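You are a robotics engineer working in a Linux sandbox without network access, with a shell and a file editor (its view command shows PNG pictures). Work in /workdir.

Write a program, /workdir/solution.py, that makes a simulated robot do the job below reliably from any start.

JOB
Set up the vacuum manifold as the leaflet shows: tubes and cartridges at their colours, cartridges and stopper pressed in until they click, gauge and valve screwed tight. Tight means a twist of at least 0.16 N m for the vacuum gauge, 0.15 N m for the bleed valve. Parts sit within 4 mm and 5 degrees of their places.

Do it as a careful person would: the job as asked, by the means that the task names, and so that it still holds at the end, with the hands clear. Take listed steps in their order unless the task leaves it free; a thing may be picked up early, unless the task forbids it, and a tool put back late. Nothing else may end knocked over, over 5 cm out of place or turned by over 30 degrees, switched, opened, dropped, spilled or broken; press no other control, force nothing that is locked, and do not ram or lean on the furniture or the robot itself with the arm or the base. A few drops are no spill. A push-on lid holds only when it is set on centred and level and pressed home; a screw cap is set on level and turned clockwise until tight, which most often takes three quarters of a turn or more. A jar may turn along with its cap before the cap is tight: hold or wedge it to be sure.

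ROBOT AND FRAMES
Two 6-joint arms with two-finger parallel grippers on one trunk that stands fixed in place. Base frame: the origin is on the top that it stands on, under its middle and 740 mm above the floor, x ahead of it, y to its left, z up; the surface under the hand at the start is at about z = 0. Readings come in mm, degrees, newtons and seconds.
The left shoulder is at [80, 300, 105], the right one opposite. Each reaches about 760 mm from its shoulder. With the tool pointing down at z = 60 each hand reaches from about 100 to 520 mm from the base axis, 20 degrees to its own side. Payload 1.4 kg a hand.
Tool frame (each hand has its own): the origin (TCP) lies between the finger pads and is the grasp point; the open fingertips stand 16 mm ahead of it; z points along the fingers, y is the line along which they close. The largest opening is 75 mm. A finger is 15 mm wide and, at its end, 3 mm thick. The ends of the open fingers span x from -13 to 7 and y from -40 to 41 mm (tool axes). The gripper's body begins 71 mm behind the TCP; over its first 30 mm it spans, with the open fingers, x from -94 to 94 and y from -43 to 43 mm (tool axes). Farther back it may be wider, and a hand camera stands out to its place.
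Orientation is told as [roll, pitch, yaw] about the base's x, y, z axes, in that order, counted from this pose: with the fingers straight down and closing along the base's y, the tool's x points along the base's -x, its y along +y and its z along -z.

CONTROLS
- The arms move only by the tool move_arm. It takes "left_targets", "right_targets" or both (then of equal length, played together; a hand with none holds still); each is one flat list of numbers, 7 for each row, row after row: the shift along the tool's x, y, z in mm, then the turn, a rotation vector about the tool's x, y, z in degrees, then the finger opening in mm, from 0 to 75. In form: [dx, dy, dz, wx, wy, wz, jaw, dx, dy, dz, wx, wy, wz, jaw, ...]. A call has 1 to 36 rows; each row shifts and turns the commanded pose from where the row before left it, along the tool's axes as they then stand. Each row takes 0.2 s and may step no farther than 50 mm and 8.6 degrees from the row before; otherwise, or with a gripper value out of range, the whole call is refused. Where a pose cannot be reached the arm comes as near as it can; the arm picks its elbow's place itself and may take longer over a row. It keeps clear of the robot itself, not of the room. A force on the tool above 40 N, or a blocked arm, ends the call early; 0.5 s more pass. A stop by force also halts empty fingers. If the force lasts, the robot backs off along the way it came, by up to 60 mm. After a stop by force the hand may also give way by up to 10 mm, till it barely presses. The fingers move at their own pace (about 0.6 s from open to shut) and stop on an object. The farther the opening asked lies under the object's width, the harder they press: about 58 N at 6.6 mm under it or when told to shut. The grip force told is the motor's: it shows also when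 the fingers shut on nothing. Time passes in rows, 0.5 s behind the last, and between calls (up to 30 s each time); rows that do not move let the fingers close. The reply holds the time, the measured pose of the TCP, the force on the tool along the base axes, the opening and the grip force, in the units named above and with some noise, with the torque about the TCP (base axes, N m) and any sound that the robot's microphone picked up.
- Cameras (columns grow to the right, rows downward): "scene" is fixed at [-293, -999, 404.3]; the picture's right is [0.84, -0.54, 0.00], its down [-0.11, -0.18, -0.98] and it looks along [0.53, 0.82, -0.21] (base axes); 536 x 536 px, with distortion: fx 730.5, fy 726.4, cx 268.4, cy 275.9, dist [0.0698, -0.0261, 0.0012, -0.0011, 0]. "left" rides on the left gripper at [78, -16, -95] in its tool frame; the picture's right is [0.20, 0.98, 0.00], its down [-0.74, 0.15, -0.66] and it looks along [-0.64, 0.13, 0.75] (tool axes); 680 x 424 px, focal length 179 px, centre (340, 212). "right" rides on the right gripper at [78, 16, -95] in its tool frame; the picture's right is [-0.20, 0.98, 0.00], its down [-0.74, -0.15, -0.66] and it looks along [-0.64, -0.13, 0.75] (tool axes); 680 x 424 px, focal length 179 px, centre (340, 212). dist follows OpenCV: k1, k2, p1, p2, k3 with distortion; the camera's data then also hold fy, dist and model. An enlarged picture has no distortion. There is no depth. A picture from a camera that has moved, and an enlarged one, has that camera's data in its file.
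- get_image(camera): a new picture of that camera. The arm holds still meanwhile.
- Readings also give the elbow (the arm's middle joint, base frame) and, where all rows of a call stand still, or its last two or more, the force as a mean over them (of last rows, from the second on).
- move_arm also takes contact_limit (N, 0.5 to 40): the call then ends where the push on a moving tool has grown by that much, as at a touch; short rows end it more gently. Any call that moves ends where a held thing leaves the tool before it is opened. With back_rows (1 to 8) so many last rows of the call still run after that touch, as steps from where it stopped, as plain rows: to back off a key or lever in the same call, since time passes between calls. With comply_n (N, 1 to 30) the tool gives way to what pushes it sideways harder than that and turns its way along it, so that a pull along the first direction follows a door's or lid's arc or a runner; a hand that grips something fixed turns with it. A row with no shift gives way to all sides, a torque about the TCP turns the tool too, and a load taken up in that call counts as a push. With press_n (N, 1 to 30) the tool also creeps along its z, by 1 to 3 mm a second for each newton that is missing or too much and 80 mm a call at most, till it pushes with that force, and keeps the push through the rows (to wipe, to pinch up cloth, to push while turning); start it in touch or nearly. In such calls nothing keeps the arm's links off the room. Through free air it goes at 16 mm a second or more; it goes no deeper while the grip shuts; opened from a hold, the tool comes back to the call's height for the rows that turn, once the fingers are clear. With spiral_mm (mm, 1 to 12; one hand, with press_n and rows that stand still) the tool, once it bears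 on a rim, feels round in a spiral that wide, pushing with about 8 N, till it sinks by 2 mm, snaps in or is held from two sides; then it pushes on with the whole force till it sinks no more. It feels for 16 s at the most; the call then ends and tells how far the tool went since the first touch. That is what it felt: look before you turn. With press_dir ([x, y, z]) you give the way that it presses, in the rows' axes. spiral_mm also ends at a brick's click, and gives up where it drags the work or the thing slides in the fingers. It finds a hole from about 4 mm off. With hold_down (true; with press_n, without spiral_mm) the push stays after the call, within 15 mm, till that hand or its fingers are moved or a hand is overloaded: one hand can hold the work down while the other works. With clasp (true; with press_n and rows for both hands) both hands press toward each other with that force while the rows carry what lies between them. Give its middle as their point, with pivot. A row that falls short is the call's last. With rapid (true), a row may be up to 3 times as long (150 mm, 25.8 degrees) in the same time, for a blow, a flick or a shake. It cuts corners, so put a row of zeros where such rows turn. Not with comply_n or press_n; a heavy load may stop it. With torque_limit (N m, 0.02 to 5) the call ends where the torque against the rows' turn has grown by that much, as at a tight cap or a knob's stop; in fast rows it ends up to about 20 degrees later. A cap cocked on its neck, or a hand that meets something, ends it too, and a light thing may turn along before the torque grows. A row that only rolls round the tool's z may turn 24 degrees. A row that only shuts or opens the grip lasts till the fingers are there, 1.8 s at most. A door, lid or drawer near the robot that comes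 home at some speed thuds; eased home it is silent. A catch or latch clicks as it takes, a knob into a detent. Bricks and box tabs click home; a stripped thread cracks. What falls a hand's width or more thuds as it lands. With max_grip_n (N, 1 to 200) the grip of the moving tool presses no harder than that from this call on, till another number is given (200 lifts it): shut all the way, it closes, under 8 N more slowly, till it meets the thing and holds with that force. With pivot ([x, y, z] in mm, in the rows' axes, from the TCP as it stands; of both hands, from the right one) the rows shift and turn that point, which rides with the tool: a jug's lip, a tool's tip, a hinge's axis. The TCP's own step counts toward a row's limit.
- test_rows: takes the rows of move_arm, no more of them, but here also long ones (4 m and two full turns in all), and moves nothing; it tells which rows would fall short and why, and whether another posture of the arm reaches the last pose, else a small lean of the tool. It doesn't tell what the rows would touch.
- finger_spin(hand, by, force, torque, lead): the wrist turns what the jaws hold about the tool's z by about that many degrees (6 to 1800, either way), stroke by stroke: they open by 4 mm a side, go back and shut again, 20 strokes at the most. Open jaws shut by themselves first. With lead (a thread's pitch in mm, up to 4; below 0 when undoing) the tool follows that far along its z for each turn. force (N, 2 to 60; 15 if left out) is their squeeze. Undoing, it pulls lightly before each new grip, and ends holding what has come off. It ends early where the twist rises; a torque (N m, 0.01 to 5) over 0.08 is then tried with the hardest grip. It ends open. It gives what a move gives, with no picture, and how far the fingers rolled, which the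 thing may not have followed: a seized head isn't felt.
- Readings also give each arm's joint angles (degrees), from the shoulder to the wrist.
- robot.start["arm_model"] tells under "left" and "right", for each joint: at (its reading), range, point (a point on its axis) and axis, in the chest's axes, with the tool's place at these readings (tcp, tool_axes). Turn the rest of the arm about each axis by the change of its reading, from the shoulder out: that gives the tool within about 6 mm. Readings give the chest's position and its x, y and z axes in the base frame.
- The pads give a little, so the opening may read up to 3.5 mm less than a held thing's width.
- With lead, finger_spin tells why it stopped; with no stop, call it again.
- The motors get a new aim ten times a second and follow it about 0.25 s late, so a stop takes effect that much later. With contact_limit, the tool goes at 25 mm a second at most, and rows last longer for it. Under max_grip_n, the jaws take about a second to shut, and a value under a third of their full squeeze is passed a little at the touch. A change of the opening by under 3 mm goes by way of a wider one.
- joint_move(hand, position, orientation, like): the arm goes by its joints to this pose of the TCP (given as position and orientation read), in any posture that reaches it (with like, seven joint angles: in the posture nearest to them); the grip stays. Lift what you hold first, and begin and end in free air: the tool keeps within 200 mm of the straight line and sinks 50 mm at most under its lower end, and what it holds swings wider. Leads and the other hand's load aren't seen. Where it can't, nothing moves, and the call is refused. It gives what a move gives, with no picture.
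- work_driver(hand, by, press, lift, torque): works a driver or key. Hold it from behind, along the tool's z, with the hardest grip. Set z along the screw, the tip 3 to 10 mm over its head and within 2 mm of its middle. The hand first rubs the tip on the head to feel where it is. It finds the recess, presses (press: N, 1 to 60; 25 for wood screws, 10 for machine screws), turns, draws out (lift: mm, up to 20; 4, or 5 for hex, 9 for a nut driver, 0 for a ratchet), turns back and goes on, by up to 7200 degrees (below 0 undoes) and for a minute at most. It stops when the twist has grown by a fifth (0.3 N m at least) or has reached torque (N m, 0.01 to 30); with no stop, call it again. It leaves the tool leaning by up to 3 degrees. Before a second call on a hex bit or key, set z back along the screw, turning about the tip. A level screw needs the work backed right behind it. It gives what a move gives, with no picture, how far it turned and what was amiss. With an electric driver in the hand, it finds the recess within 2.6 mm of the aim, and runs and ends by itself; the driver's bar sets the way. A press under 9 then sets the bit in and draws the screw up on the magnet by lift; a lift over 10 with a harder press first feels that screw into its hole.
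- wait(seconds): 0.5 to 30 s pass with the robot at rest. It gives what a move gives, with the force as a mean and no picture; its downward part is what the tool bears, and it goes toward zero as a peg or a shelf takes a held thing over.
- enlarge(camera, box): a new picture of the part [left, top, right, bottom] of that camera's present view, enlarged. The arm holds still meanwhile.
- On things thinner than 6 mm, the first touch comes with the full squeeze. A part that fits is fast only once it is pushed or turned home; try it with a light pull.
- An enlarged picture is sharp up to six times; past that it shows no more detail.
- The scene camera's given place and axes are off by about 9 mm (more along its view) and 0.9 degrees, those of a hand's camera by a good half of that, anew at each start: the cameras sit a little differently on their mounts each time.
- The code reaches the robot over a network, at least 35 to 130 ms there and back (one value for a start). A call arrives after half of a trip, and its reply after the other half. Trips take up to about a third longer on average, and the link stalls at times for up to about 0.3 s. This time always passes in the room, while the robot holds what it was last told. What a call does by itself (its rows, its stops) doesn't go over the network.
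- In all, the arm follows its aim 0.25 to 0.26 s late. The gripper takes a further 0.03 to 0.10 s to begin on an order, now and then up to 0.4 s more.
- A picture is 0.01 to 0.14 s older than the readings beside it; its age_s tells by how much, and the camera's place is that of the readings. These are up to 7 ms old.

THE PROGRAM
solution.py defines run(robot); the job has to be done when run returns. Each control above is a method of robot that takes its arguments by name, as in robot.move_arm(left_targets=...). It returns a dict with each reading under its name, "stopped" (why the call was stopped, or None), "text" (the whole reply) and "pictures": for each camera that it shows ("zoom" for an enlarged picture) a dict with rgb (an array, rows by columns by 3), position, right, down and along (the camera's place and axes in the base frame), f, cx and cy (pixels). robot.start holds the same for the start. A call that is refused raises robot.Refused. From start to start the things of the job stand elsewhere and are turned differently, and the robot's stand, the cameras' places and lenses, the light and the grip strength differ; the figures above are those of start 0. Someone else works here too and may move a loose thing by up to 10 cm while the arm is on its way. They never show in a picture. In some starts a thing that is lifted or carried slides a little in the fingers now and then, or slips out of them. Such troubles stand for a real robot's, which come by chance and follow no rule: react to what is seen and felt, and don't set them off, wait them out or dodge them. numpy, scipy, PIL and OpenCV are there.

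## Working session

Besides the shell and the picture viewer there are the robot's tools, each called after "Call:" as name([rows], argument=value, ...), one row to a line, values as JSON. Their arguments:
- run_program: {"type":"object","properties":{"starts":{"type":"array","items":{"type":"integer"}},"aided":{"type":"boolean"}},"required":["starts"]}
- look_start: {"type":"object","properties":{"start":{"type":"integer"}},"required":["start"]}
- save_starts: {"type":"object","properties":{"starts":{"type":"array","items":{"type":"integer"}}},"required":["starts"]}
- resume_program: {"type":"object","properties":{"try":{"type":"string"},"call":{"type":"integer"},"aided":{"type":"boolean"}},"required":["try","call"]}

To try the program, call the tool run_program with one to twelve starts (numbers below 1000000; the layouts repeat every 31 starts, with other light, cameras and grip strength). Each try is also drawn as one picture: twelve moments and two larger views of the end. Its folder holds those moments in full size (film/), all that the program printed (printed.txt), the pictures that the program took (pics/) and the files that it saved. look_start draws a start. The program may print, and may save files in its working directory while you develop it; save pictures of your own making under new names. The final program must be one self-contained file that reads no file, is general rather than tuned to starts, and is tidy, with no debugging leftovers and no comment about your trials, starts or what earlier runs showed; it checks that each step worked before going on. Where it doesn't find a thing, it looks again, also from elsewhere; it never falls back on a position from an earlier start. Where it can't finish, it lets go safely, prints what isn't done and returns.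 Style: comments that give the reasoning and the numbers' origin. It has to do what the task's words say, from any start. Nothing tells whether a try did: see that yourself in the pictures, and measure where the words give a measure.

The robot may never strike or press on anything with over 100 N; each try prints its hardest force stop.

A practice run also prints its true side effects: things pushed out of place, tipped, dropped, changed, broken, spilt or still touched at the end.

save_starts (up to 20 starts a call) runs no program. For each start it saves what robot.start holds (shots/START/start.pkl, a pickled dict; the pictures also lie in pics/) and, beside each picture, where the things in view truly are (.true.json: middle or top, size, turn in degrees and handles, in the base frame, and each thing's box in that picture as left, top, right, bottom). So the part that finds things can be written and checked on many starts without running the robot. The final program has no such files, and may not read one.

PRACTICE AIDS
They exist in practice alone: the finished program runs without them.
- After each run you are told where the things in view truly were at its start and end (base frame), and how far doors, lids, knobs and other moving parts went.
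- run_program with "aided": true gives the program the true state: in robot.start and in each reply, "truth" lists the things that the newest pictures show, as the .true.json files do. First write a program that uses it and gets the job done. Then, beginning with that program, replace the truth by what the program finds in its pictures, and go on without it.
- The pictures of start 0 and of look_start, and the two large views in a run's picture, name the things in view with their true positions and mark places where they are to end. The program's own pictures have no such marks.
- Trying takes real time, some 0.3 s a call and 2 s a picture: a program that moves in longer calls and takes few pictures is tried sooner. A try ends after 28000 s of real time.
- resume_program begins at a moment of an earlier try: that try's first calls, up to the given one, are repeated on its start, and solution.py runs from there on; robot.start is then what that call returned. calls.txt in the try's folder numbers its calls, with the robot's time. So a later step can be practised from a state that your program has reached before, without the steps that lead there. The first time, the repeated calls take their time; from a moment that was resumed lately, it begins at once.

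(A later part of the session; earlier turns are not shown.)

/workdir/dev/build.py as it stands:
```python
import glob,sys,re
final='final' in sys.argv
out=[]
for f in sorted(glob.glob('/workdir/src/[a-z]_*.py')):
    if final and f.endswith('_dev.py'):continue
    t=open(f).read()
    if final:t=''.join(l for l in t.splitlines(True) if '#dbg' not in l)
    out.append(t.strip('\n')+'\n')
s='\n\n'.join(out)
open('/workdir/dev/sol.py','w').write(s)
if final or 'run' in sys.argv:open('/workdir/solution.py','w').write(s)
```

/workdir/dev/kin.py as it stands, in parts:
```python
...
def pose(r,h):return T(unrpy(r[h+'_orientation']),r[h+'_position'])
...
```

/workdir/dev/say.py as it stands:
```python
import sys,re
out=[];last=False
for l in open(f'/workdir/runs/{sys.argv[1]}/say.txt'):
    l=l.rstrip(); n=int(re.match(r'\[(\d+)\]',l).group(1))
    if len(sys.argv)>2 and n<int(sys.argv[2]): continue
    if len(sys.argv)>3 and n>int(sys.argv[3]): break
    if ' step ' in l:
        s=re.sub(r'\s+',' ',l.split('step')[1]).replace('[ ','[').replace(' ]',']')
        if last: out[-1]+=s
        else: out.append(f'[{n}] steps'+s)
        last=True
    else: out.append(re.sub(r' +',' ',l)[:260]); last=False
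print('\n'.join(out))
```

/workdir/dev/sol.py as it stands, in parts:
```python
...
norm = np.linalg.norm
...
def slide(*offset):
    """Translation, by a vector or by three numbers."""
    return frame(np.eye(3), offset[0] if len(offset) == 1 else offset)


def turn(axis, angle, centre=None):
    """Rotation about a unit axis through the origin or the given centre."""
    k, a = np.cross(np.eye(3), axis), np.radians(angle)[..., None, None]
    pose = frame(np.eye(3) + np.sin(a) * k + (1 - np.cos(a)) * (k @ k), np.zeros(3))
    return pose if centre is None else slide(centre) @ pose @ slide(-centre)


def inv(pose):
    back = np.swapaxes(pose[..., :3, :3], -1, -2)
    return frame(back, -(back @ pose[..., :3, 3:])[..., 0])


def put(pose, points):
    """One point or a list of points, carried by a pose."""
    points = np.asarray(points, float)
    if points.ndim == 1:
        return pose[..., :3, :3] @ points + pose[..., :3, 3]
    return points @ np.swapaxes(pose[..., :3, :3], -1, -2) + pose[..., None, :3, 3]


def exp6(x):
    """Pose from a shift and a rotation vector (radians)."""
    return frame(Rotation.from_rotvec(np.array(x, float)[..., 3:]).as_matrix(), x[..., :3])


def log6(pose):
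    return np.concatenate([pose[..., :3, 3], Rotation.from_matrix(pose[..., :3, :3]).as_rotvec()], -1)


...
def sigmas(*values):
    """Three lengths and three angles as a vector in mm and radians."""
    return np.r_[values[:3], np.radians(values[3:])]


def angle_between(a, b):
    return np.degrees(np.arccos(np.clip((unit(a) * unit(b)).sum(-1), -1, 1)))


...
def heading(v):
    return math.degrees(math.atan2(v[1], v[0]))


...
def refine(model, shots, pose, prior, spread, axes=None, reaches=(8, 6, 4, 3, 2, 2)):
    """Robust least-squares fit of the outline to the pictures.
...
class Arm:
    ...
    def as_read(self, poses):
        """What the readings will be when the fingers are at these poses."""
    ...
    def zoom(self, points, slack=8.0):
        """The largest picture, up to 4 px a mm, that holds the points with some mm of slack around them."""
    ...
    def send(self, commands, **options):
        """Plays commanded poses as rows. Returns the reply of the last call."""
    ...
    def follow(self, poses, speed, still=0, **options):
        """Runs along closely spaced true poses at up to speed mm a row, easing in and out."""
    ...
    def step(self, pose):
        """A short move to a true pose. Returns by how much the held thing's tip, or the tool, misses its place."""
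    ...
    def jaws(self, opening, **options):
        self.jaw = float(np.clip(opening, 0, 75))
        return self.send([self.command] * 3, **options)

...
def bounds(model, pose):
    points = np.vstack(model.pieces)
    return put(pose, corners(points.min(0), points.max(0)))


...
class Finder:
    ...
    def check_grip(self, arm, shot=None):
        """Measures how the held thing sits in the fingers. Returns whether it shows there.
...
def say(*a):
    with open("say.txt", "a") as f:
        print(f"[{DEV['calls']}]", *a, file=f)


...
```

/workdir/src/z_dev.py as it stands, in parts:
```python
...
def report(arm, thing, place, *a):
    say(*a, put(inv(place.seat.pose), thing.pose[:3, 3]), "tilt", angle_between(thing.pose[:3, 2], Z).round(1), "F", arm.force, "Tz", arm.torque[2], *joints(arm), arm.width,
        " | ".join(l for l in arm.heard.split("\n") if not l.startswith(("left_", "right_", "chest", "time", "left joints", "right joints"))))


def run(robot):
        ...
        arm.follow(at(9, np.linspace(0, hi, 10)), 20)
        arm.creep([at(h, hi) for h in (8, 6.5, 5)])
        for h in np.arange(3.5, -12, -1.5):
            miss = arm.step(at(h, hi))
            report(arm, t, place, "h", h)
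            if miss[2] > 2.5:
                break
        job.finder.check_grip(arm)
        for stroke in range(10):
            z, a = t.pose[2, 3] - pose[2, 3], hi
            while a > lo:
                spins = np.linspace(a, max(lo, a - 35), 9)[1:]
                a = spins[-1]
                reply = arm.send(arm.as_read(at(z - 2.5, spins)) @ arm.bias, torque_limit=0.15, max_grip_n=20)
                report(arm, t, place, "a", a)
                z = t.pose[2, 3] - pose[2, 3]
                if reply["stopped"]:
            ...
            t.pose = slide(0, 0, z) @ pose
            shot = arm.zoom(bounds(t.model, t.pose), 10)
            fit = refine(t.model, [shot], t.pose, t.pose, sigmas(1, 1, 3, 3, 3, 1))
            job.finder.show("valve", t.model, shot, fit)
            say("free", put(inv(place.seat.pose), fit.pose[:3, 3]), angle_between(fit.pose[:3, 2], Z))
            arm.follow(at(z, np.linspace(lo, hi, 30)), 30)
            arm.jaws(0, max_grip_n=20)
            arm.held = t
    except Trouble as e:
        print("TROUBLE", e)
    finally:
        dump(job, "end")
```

```bash
cd /workdir; python3 dev/say.py 022_start9 | sed 's/ tau \[[^]]*\]//' | grep -v '\] steps'
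```

```text
[182] plan valve 0.6 hops 1 left slant 22.5 w 25.8
[183] command off [ 1. 3.3 -4.4]
[184] fit 101 block g0.99 n191 p0.00 [286.4 -70.3 0.1]
[184] residual 2.3
[185] fit 102 valve g0.88 n143 p1.00 [ 311.5 -116. 12.1]
[185] moved by [-0.8 0.4 -2.4] tilt 0.7
[191] closed 24.6 of 25.8 grip 60.2
[193] fit 103 held valve g0.92 n131 p0.00 [ 310.3 -116.3 33.2]
[193] grip changed [-1.5 0.7 -1.8] [ 0.9 0.5 -1. ] tip [ 0. -0.4 2.2]
[195] fit 104 held valve g0.98 n129 p0.00 [363.3 131.2 144.5]
[195] grip changed [-0.1 -0.1 0.5] [ 0.1 -0.8 -0.1] tip [ 0.3 -0.6 -0.4]
[196] fit 105 lid g0.91 n228 p0.00 [336.6 211.5 114.7]
[196] residual 1.9
[196] seat seen True
[199] fit 106 held valve g0.98 n129 p0.00 [361.2 133.7 139.9]
[199] grip changed [0. 0.1 0.2] [ 0.1 -0.3 -0.1] tip [ 0.1 -0.1 -0.2]
[199] fit 106 aim lid g1.00 n87 p0.00 [336.3 211.1 114.5]
[199] aim changed [-0.1 0.2 0. ]
[202] arc -30 70
[207] h 3.5 [75. 23.9 18. ] tilt 0.0 F [ 3.8 -3.3 1.8] Tz 0.01 dq [-0.2, 0.6, -0.3, -0.1, -0.2, -0.5] 24.6
[208] h 2.0 [76. 24.2 16.4] tilt 0.1 F [ 2.5 -1.6 3.9] Tz 0.01 dq [-0.0, 0.6, -0.3, -0.3, -0.2, -0.4] 24.6
[209] h 0.5 [76. 24.1 16.1] tilt 0.3 F [ 3.6 -2.8 5.4] Tz 0.02 dq [-0.0, 0.4, -0.3, -0.3, -0.2, -0.5] 24.6
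[210] h -1.0 [76.2 24. 15.9] tilt 0.3 F [ 2.4 -2.2 8.4] Tz 0.02 dq [0.0, 0.5, -0.8, 0.2, -0.1, -0.4] 24.6
[211] fit 107 held valve g0.96 n112 p0.00 [360.4 134.6 130.2]
[211] grip changed [ 0.1 -0.1 0.1] [-0.1 -0. 0.2] tip [-0. -0. -0.1]
[212] a 35.0 [77.8 27.1 15.8] tilt 0.8 F [ 1.4 -0.4 5.5] Tz 0.1 dq [0.1, 0.7, -0.8, -0.3, -0.4, 0.1] 25.0
[213] a 0.0 [77.9 27.7 16. ] tilt 1.0 F [-4.4 0.9 -1.4] Tz 0.04 dq [0.0, 0.8, -0.9, -0.0, -0.6, 0.3] 25.0
[214] a -30.0 [77.8 26.4 16. ] tilt 0.8 F [-6.3 1.6 -1.4] Tz 0.04 dq [0.2, 0.5, -0.7, 0.2, -0.3, 0.4] 25.0
[215] pull 0 [78.1 27.4 17. ] tilt 0.8 F [-4.7 2.3 -4.3] Tz 0.03 dq [0.2, 0.5, -0.3, -0.3, -0.5, 0.2] 25.0
[216] pull 2 [78.7 28.3 18.1] tilt 0.8 F [ 1.1 -0.6 -0.4] Tz 0.05 dq [0.2, 0.6, -0.3, -0.5, -0.5, 0.1] 25.0
[217] pull 4 [78.4 28. 21. ] tilt 0.8 F [-3. 0.9 -3.4] Tz -0.01 dq [0.2, 0.6, -0.4, -0.3, -0.5, 0.1] 25.0
[221] fit 108 valve g0.89 n183 p0.00 [363. 134.8 131.2]
[221] free [76. 26.6 16.8] 6.2852501413272135
```

```bash
cd /workdir; python3 - <<'E'
t=open('src/z_dev.py').read()
a=t.index('        for stroke in range(10):'); b=t.index('    except Trouble as e:')
t=t[:a]+'''        def steer(goal):
            tip = (goal @ arm.grip)[:3, 3]
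            e = log6(slide(-tip) @ goal @ inv(arm.tool) @ slide(tip)) * (1, 1, 0, 1, 1, 0) * 0.8
            arm.bias = inv(goal) @ slide(tip) @ exp6(e) @ slide(-tip) @ goal @ arm.bias

        for stroke in range(12):
            z, a = t.pose[2, 3] - pose[2, 3], hi
            while a > lo:
                spins = np.linspace(a, max(lo, a - 25), 6)[1:]
                a = spins[-1]
                reply = arm.send(arm.as_read(at(z - 2, spins)) @ arm.bias, torque_limit=0.15, max_grip_n=20)
                report(arm, t, place, "a", a)
                steer(at(z, a))
                z = t.pose[2, 3] - pose[2, 3]
                if reply["stopped"]:
                    job.finder.check_grip(arm)
                    base = arm.command
                    for k in (0, 1, 2, 3, 4, 5, 6, 8, 10, 12):
                        arm.send([turn(Z, -k, t.pose[:3, 3]) @ base] * 3)
                        report(arm, t, place, "k", k, heading((t.pose @ inv(pose))[:3, 0]))
                    return
            for _ in range(3):
                miss = arm.step(at(z - 1, lo))
                steer(at(z, lo))
                if norm(miss[:2]) < 0.6:
                    break
            report(arm, t, place, "open")
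            arm.held = None
            arm.jaws(grip.opening + 6)
            t.pose = slide(0, 0, z) @ pose
            shot = arm.zoom(bounds(t.model, t.pose), 10)
            fit = refine(t.model, [shot], t.pose, t.pose, sigmas(1, 1, 3, 3, 3, 1))
            job.finder.show("valve", t.model, shot, fit)
            say("free", put(inv(place.seat.pose), fit.pose[:3, 3]), angle_between(fit.pose[:3, 2], Z))
            arm.follow(at(z, np.linspace(lo, hi, 30)), 30)
            for _ in range(3):
                steer(at(z, hi))
                arm.step(at(z, hi))
                if norm((arm.tool @ arm.grip)[:2, 3] - pose[:2, 3]) < 0.6:
                    break
            arm.jaws(0, max_grip_n=20)
            arm.held = t
            arm.send([arm.command])
            report(arm, t, place, "shut")
'''+t[b:]
open('src/z_dev.py','w').write(t)
E
python3 dev/build.py run
```

```text
(no output)
```

Call:
resume_program(try="018_start9", call=182)

```text
start 9: the program ran to its end; ended at 569 s after 194 calls; force stops 0; side effects: vm valve is still touched; picture: runs/023_start9/film.png
truly, at the start (base frame, mm): collection rack middle [210.0, 521.0, 53.0], turned -90.0 degrees; manifold lid middle [478.0, 547.0, 22.0], turned -167.0 degrees; red collection tube middle [494.0, -68.0, 54.0], turned -94.0 degrees; stopcock middle [209.0, 344.0, 6.0], turned 81.0 degrees; yellow collection tube middle [488.0, -156.0, 54.0], turned -94.0 degrees; stopcock middle [461.0, 176.0, 6.0], turned 134.0 degrees; green collection tube middle [501.0, 19.0, 54.0], turned -94.0 degrees; stopcock middle [111.0, -189.0, 6.0], turned -151.0 degrees; blue collection tube middle [491.0, -112.0, 54.0], turned -94.0 degrees; stopcock middle [176.0, 24.0, 6.0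], turned -121.0 degrees; purple collection tube middle [497.0, -25.0, 54.0], turned -94.0 degrees; stopcock middle [448.0, 123.0, 6.0], turned -135.0 degrees; red cartridge middle [443.0, -109.0, 42.0], turned 86.0 degrees; yellow cartridge middle [420.0, 23.0, 9.0], turned -3.0 degrees; green cartridge middle [366.0, -239.0, 9.0], turned 39.0 degrees; blue cartridge middle [450.0, -21.0, 42.0], turned 86.0 degrees
truly, at the end (base frame, mm): collection rack middle [210.0, 521.0, 53.0], turned -90.0 degrees; manifold lid middle [327.0, 210.0, 138.0], turned -91.0 degrees; red collection tube middle [494.0, -68.0, 54.0], turned -94.0 degrees; stopcock middle [209.0, 344.0, 6.0], turned 81.0 degrees; yellow collection tube middle [488.0, -156.0, 54.0], turned -94.0 degrees; stopcock middle [461.0, 176.0, 6.0], turned 134.0 degrees; green collection tube middle [501.0, 19.0, 54.0], turned -94.0 degrees; stopcock middle [111.0, -189.0, 6.0], turned -151.0 degrees; blue collection tube middle [491.0, -112.0, 54.0], turned -94.0 degrees; stopcock middle [176.0, 24.0, 6.0], turned -121.0 degrees; purple collection tube middle [497.0, -25.0, 54.0], turned -94.0 degrees; stopcock middle [448.0, 123.0, 6.0], turned -135.0 degrees; red cartridge middle [443.0, -109.0, 42.0], turned 86.0 degrees; yellow cartridge middle [420.0, 23.0, 9.0], turned -3.0 degrees; green cartridge middle [366.0, -239.0, 9.0], turned 39.0 degrees; blue cartridge middle [450.0, -21.0, 42.0], turned 86.0 degrees
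CHECKPOINT end call 376 cpu 5 {'move_arm': (175, 489, 644), 'enlarge': (19, 21, 0)}
```

```bash
cd /workdir; python3 dev/say.py 023_start9 200 | sed 's/ dq \[[^]]*\] tau \[[^]]*\]//' | grep -v '\] steps'
```

```text
[202] arc -30 70
[207] h 3.5 [76.2 22.8 18.2] tilt 0.2 F [ 3.9 -2.8 2.5] Tz 0.0 24.5
[208] h 2.0 [76.7 23.5 16.9] tilt 0.1 F [ 2.4 -0.7 1.9] Tz 0.05 24.5
[209] h 0.5 [76.7 23.3 16.3] tilt 0.1 F [ 3.7 -3.2 4.3] Tz 0.02 24.5
[210] h -1.0 [76.7 23.4 16.1] tilt 0.3 F [ 2.9 -2.1 7.6] Tz 0.05 24.5
[211] fit 107 held valve g0.97 n112 p0.00 [359.5 133.9 130.2]
[211] grip changed [ 0.3 -0.2 0.2] [-0.3 -0.3 0.2] tip [-0. 0. -0.3]
[212] a 45.0 [77.5 24.6 16.2] tilt 0.4 F [ 3.3 -3.1 6.4] Tz 0.1 25.0
[213] a 20.0 [78.1 24.5 15.9] tilt 0.8 F [ 2.2 -0.8 4.1] Tz 0.05 25.0
[214] a -5.0 [77.8 25.2 15.9] tilt 0.5 F [-3.8 0.7 -2.6] Tz 0.07 25.0
[215] a -30.0 [76. 24.5 15.6] tilt 0.1 F [-2.1 -0.7 -1.2] Tz 0.02 25.0
[217] open [77.1 23.5 15.9] tilt 0.1 F [ 4.4 -1.5 2.7] Tz 0.01 25.0
[219] fit 108 valve g0.53 n201 p0.00 [358.9 133.7 130.3]
[219] free [76.9 22.8 15.9] 1.8658497219806662
[225] shut [76.3 23.8 16.4] tilt 0.4 F [-3.2 3.1 -0.6] Tz -0.01 25.2
[226] a 45.0 [76. 23.9 15.8] tilt 0.4 F [ 1.2 -1.9 2.1] Tz 0.12 25.2
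[227] a 20.0 [76.1 24. 15.4] tilt 0.4 F [-2.6 0.8 -0.2] Tz 0.08 25.0
[228] a -5.0 [75.9 24.1 15. ] tilt 0.1 F [-6.2 2.7 0. ] Tz 0.09 25.1
[229] a -30.0 [76.4 24. 15. ] tilt 0.2 F [-5.9 3.1 -0.2] Tz 0.12 25.1
[232] open [76.4 23.9 15.1] tilt 0.1 F [-4. 1.7 0.3] Tz 0.1 25.1
[234] fit 109 valve g0.73 n203 p0.00 [359.3 133.8 126.3]
[234] free [76.8 23.2 11.9] 1.5895174787402713
[239] shut [76.1 23.5 14.9] tilt 0.0 F [ 2.6 -0.5 0.8] Tz -0.01 25.2
[240] a 45.0 [75.9 23.2 14.4] tilt 0.3 F [ 3.8 -3. 6. ] Tz 0.11 25.1
[241] a 20.0 [75.3 23.4 14.2] tilt 0.4 F [-0.5 -2.1 3.5] Tz 0.09 25.1
[242] a -5.0 [75.3 23.7 14. ] tilt 0.3 F [0.4 0.4 4.4] Tz 0.06 25.1
[243] a -30.0 [75.3 24.1 13.7] tilt 0.2 F [-5.3 1.8 -0.2] Tz 0.06 25.1
[244] open [76.5 23.4 14.2] tilt 0.3 F [-4.3 2.3 -0.1] Tz 0.05 25.1
[246] fit 110 valve g0.80 n199 p0.00 [359.4 133.5 125.7]
[246] free [77.1 23.3 11.3] 2.657428257982696
[251] shut [76.3 23. 14.3] tilt 0.2 F [ 2.9 -3.2 2.2] Tz -0.02 25.1
[252] a 45.0 [75.6 23.1 14.1] tilt 0.1 F [ 2.1 -2.4 5.2] Tz 0.07 25.1
[253] a 20.0 [75.1 23.2 13.6] tilt 0.3 F [-4.4 1.4 -0.3] Tz 0.12 25.1
[254] a -5.0 [75.1 23.6 13.5] tilt 0.3 F [-1.8 0.6 2.2] Tz 0.06 25.1
[255] a -30.0 [75.5 23.7 13.3] tilt 0.2 F [-4.1 1.9 0.6] Tz 0.06 25.1
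[258] open [76.3 23.4 13.6] tilt 0.2 F [-4.3 3.4 0.4] Tz 0.02 25.1
[260] fit 111 valve g0.85 n203 p0.00 [359.7 133.6 124.7]
[260] free [77. 23.6 10.3] 0.104024109575871
[265] shut [75.8 22.8 13.8] tilt 0.1 F [ 3.6 -1.7 3.6] Tz 0.0 25.1
[266] a 45.0 [74.9 23.1 13.7] tilt 0.1 F [-5.8 1.9 0.3] Tz 0.1 25.1
[267] a 20.0 [74.9 22.8 13.2] tilt 0.3 F [ 1.4 -1.4 5.4] Tz 0.13 25.2
[268] a -5.0 [75.1 23.4 13. ] tilt 0.1 F [-6.6 2.2 0.6] Tz 0.08 25.2
[269] a -30.0 [75.2 23.6 13.2] tilt 0.1 F [-4.4 1.4 0.9] Tz 0.11 25.2
[272] open [75.9 22.9 13.4] tilt 0.1 F [ 4.2 -0.9 5.2] Tz 0.02 25.2
[274] fit 112 valve g0.80 n197 p0.00 [358.9 133.3 125.3]
[274] free [77.2 22.8 10.9] 2.945087652581402
[280] shut [76.8 22.6 14.3] tilt 0.3 F [-0.9 -0.4 0.6] Tz 0.03 25.1
[281] a 45.0 [75.9 22.3 14. ] tilt 0.7 F [ 2.9 -4.6 5.9] Tz 0.12 25.1
[282] a 20.0 [75.2 22.4 13.5] tilt 0.4 F [-5.1 1.7 -0.8] Tz 0.11 25.1
[283] a -5.0 [74.8 23.1 13.4] tilt 0.1 F [-3.9 1.8 0. ] Tz 0.06 25.1
[284] a -30.0 [75.6 23.3 13.3] tilt 0.1 F [-5.1 2. -0.1] Tz 0.1 25.1
[286] open [76.7 22.9 13.5] tilt 0.3 F [-4.1 4.4 -0.1] Tz 0.0 25.1
[288] fit 113 valve g0.75 n203 p0.00 [358.6 133.4 125.2]
[288] free [77.2 22.5 10.7] 1.449803500156452
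[294] shut [77.3 22.7 14.3] tilt 0.1 F [ 0. 0.4 -1.2] Tz -0.01 25.1
[295] a 45.0 [76.4 23.2 13.8] tilt 0.4 F [ 3.2 -3.7 6.2] Tz 0.08 25.1
[296] a 20.0 [75.9 23.1 13.7] tilt 0.2 F [ 1.9 -1.9 5. ] Tz 0.08 25.1
[297] a -5.0 [75.6 23.7 13.7] tilt 0.2 F [-5.9 2.6 -0.3] Tz 0.1 25.1
[298] a -30.0 [75.5 23.7 13.5] tilt 0.1 F [ 5.7 -1.6 6.8] Tz 0.03 25.1
[299] open [76.8 23.1 13.8] tilt 0.1 F [ 4. -1.2 2.3] Tz -0.01 25.1
[301] fit 114 valve g0.79 n203 p0.00 [358.9 133.5 124.6]
[301] free [77. 22.8 10.1] 1.5905484490778252
[307] shut [76.8 23.7 14.2] tilt 0.1 F [0. 0.1 0. ] Tz 0.0 25.0
[308] a 45.0 [76.5 23.9 13.8] tilt 0.4 F [ 3.4 -2.8 6.6] Tz 0.07 25.0
[309] a 20.0 [76.3 23.8 13.6] tilt 0.1 F [-4.6 0.7 0.4] Tz 0.08 25.0
[310] a -5.0 [76.6 23.6 13.4] tilt 0.1 F [-2.5 1.1 1.2] Tz 0.08 25.0
[311] a -30.0 [76.5 24.4 13.3] tilt 0.4 F [-7.1 1.2 -0.5] Tz 0.08 25.0
[312] open [77.4 23.3 13.6] tilt 0.3 F [ 1.7 -0.1 0.3] Tz 0.06 25.0
[314] fit 115 valve g0.68 n204 p0.00 [358.8 133.7 124.7]
[314] free [76.9 22.7 10.2] 1.529415502189886
[320] shut [76. 23.5 13.2] tilt 0.1 F [-1.4 0.2 0.5] Tz 0.02 25.0
[321] a 45.0 [76.1 23.3 13.1] tilt 0.3 F [ 0.4 -2.8 4.7] Tz 0.09 25.0
[322] a 20.0 [75.8 23.7 12.7] tilt 0.1 F [ 2.6 -1.6 7.4] Tz 0.09 25.0
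[323] a -5.0 [75.8 23.8 12.5] tilt 0.3 F [-4.8 2.4 -0.1] Tz 0.05 25.0
[324] a -30.0 [77. 23.1 12.7] tilt 0.2 F [-1.5 1.8 2.3] Tz 0.03 25.0
[326] open [77. 23.3 12.8] tilt 0.1 F [-3.2 1.8 0.4] Tz 0.01 25.0
[328] fit 116 valve g0.84 n201 p0.00 [358.8 133. 123.3]
[328] free [77.6 22.7 8.9] 0.5402731305384827
[334] shut [77. 24.2 13.3] tilt 0.3 F [-0.1 0.4 -0.6] Tz -0.01 25.1
[335] a 45.0 [76.4 24.4 12.8] tilt 0.6 F [ 0.8 -2.7 2.9] Tz 0.08 25.1
[336] a 20.0 [76.6 24. 12.8] tilt 0.3 F [ 3. -2.8 5.9] Tz 0.11 25.1
[337] a -5.0 [76.5 24.1 12.7] tilt 0.3 F [-2.7 0.6 -0.3] Tz 0.05 25.1
[338] a -30.0 [76.6 24.4 12.4] tilt 0.5 F [-2.3 -0.1 0.5] Tz 0.09 25.2
[341] open [77.3 23.7 12.5] tilt 0.2 F [ 5.1 -2.4 5.4] Tz 0.01 25.2
[343] fit 117 valve g0.67 n203 p0.00 [359.1 134. 123.9]
[343] free [76.6 22.9 9.4] 1.4347853635776864
[349] shut [76.5 24.4 13.4] tilt 0.3 F [ 0. 0.2 -0.4] Tz 0.0 25.0
[350] a 45.0 [76.4 24. 12.9] tilt 0.2 F [ 2.7 -3. 4.5] Tz 0.06 25.0
[351] a 20.0 [76.8 24. 12.6] tilt 0.3 F [ 1.1 -0.7 4.4] Tz 0.08 24.9
[352] a -5.0 [77. 24. 12.6] tilt 0.4 F [-6. 2.5 -0.3] Tz 0.08 24.9
[353] a -30.0 [76.9 24.1 12.5] tilt 0.2 F [-3.7 1.1 -0.4] Tz 0.07 25.0
[356] open [76.4 24.1 12.8] tilt 0.2 F [-4.6 1.3 -0.6] Tz 0.07 24.9
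[358] fit 118 valve g0.68 n201 p0.00 [359.1 133.9 123.9]
[358] free [76.7 23. 9.5] 0.24414909844412566
[364] shut [76.6 24.2 12.6] tilt 0.4 F [-0.4 0.4 -0.1] Tz -0.01 25.1
[365] a 45.0 [76.1 24.7 12.2] tilt 0.6 F [ 3.2 -3.7 5.6] Tz 0.09 25.1
[366] a 20.0 [76.2 24.3 11.9] tilt 0.3 F [ 2.1 -2.6 5.8] Tz 0.09 25.1
[367] a -5.0 [76.7 24.2 11.8] tilt 0.2 F [-3.8 1.8 0. ] Tz 0.08 25.1
[368] a -30.0 [77. 23.4 12. ] tilt 0.4 F [-1. -0.3 1.8] Tz 0.19 24.9
[369] open [76.9 23.5 12.1] tilt 0.2 F [ 4.9 -2.6 3.8] Tz 0.12 24.9
[371] fit 119 valve g0.70 n201 p0.00 [359. 133.7 123.5]
[371] free [76.9 22.9 9.1] 0.2737615898052478
[376] shut [76.4 23.8 13.4] tilt 0.3 F [-1.5 -0.7 -0.2] Tz 0.01 25.1
```

```bash
cd /workdir && wc -l src/* dev/* && cat src/c_parts.py src/e_room.py
```

```text
    212 src/a_geo.py
    317 src/b_vision.py
    187 src/c_parts.py
    101 src/d_calib.py
    185 src/e_room.py
    311 src/f_arm.py
    524 src/g_find.py
    165 src/h_plan.py
    195 src/j_job.py
    102 src/y_dev.py
    123 src/z_dev.py
      0 dev/__pycache__
     13 dev/body.py
     11 dev/build.py
     17 dev/cal0.py
     30 dev/dry.py
      6 dev/ed.py
      8 dev/fits.py
     64 dev/kin.py
     17 dev/m1.py
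     17 dev/m2.py
     15 dev/m3.py
     14 dev/m4.py
     26 dev/m5.py
     17 dev/m6.py
     17 dev/m7.py
     23 dev/m8.py
     32 dev/meas.py
     13 dev/mont.py
     30 dev/off.py
     30 dev/pfit.py
     28 dev/rect.py
     56 dev/rig0.py
     13 dev/say.py
     27 dev/scale.py
   2442 dev/sol.py
     21 dev/t1.py
     20 dev/t2.py
     29 dev/t3.py
     30 dev/t4.py
     18 dev/t5.py
     26 dev/t6.py
      7 dev/t7.py
    142 dev/vis.py
   5681 totalwc: dev/__pycache__: Is a directory
```

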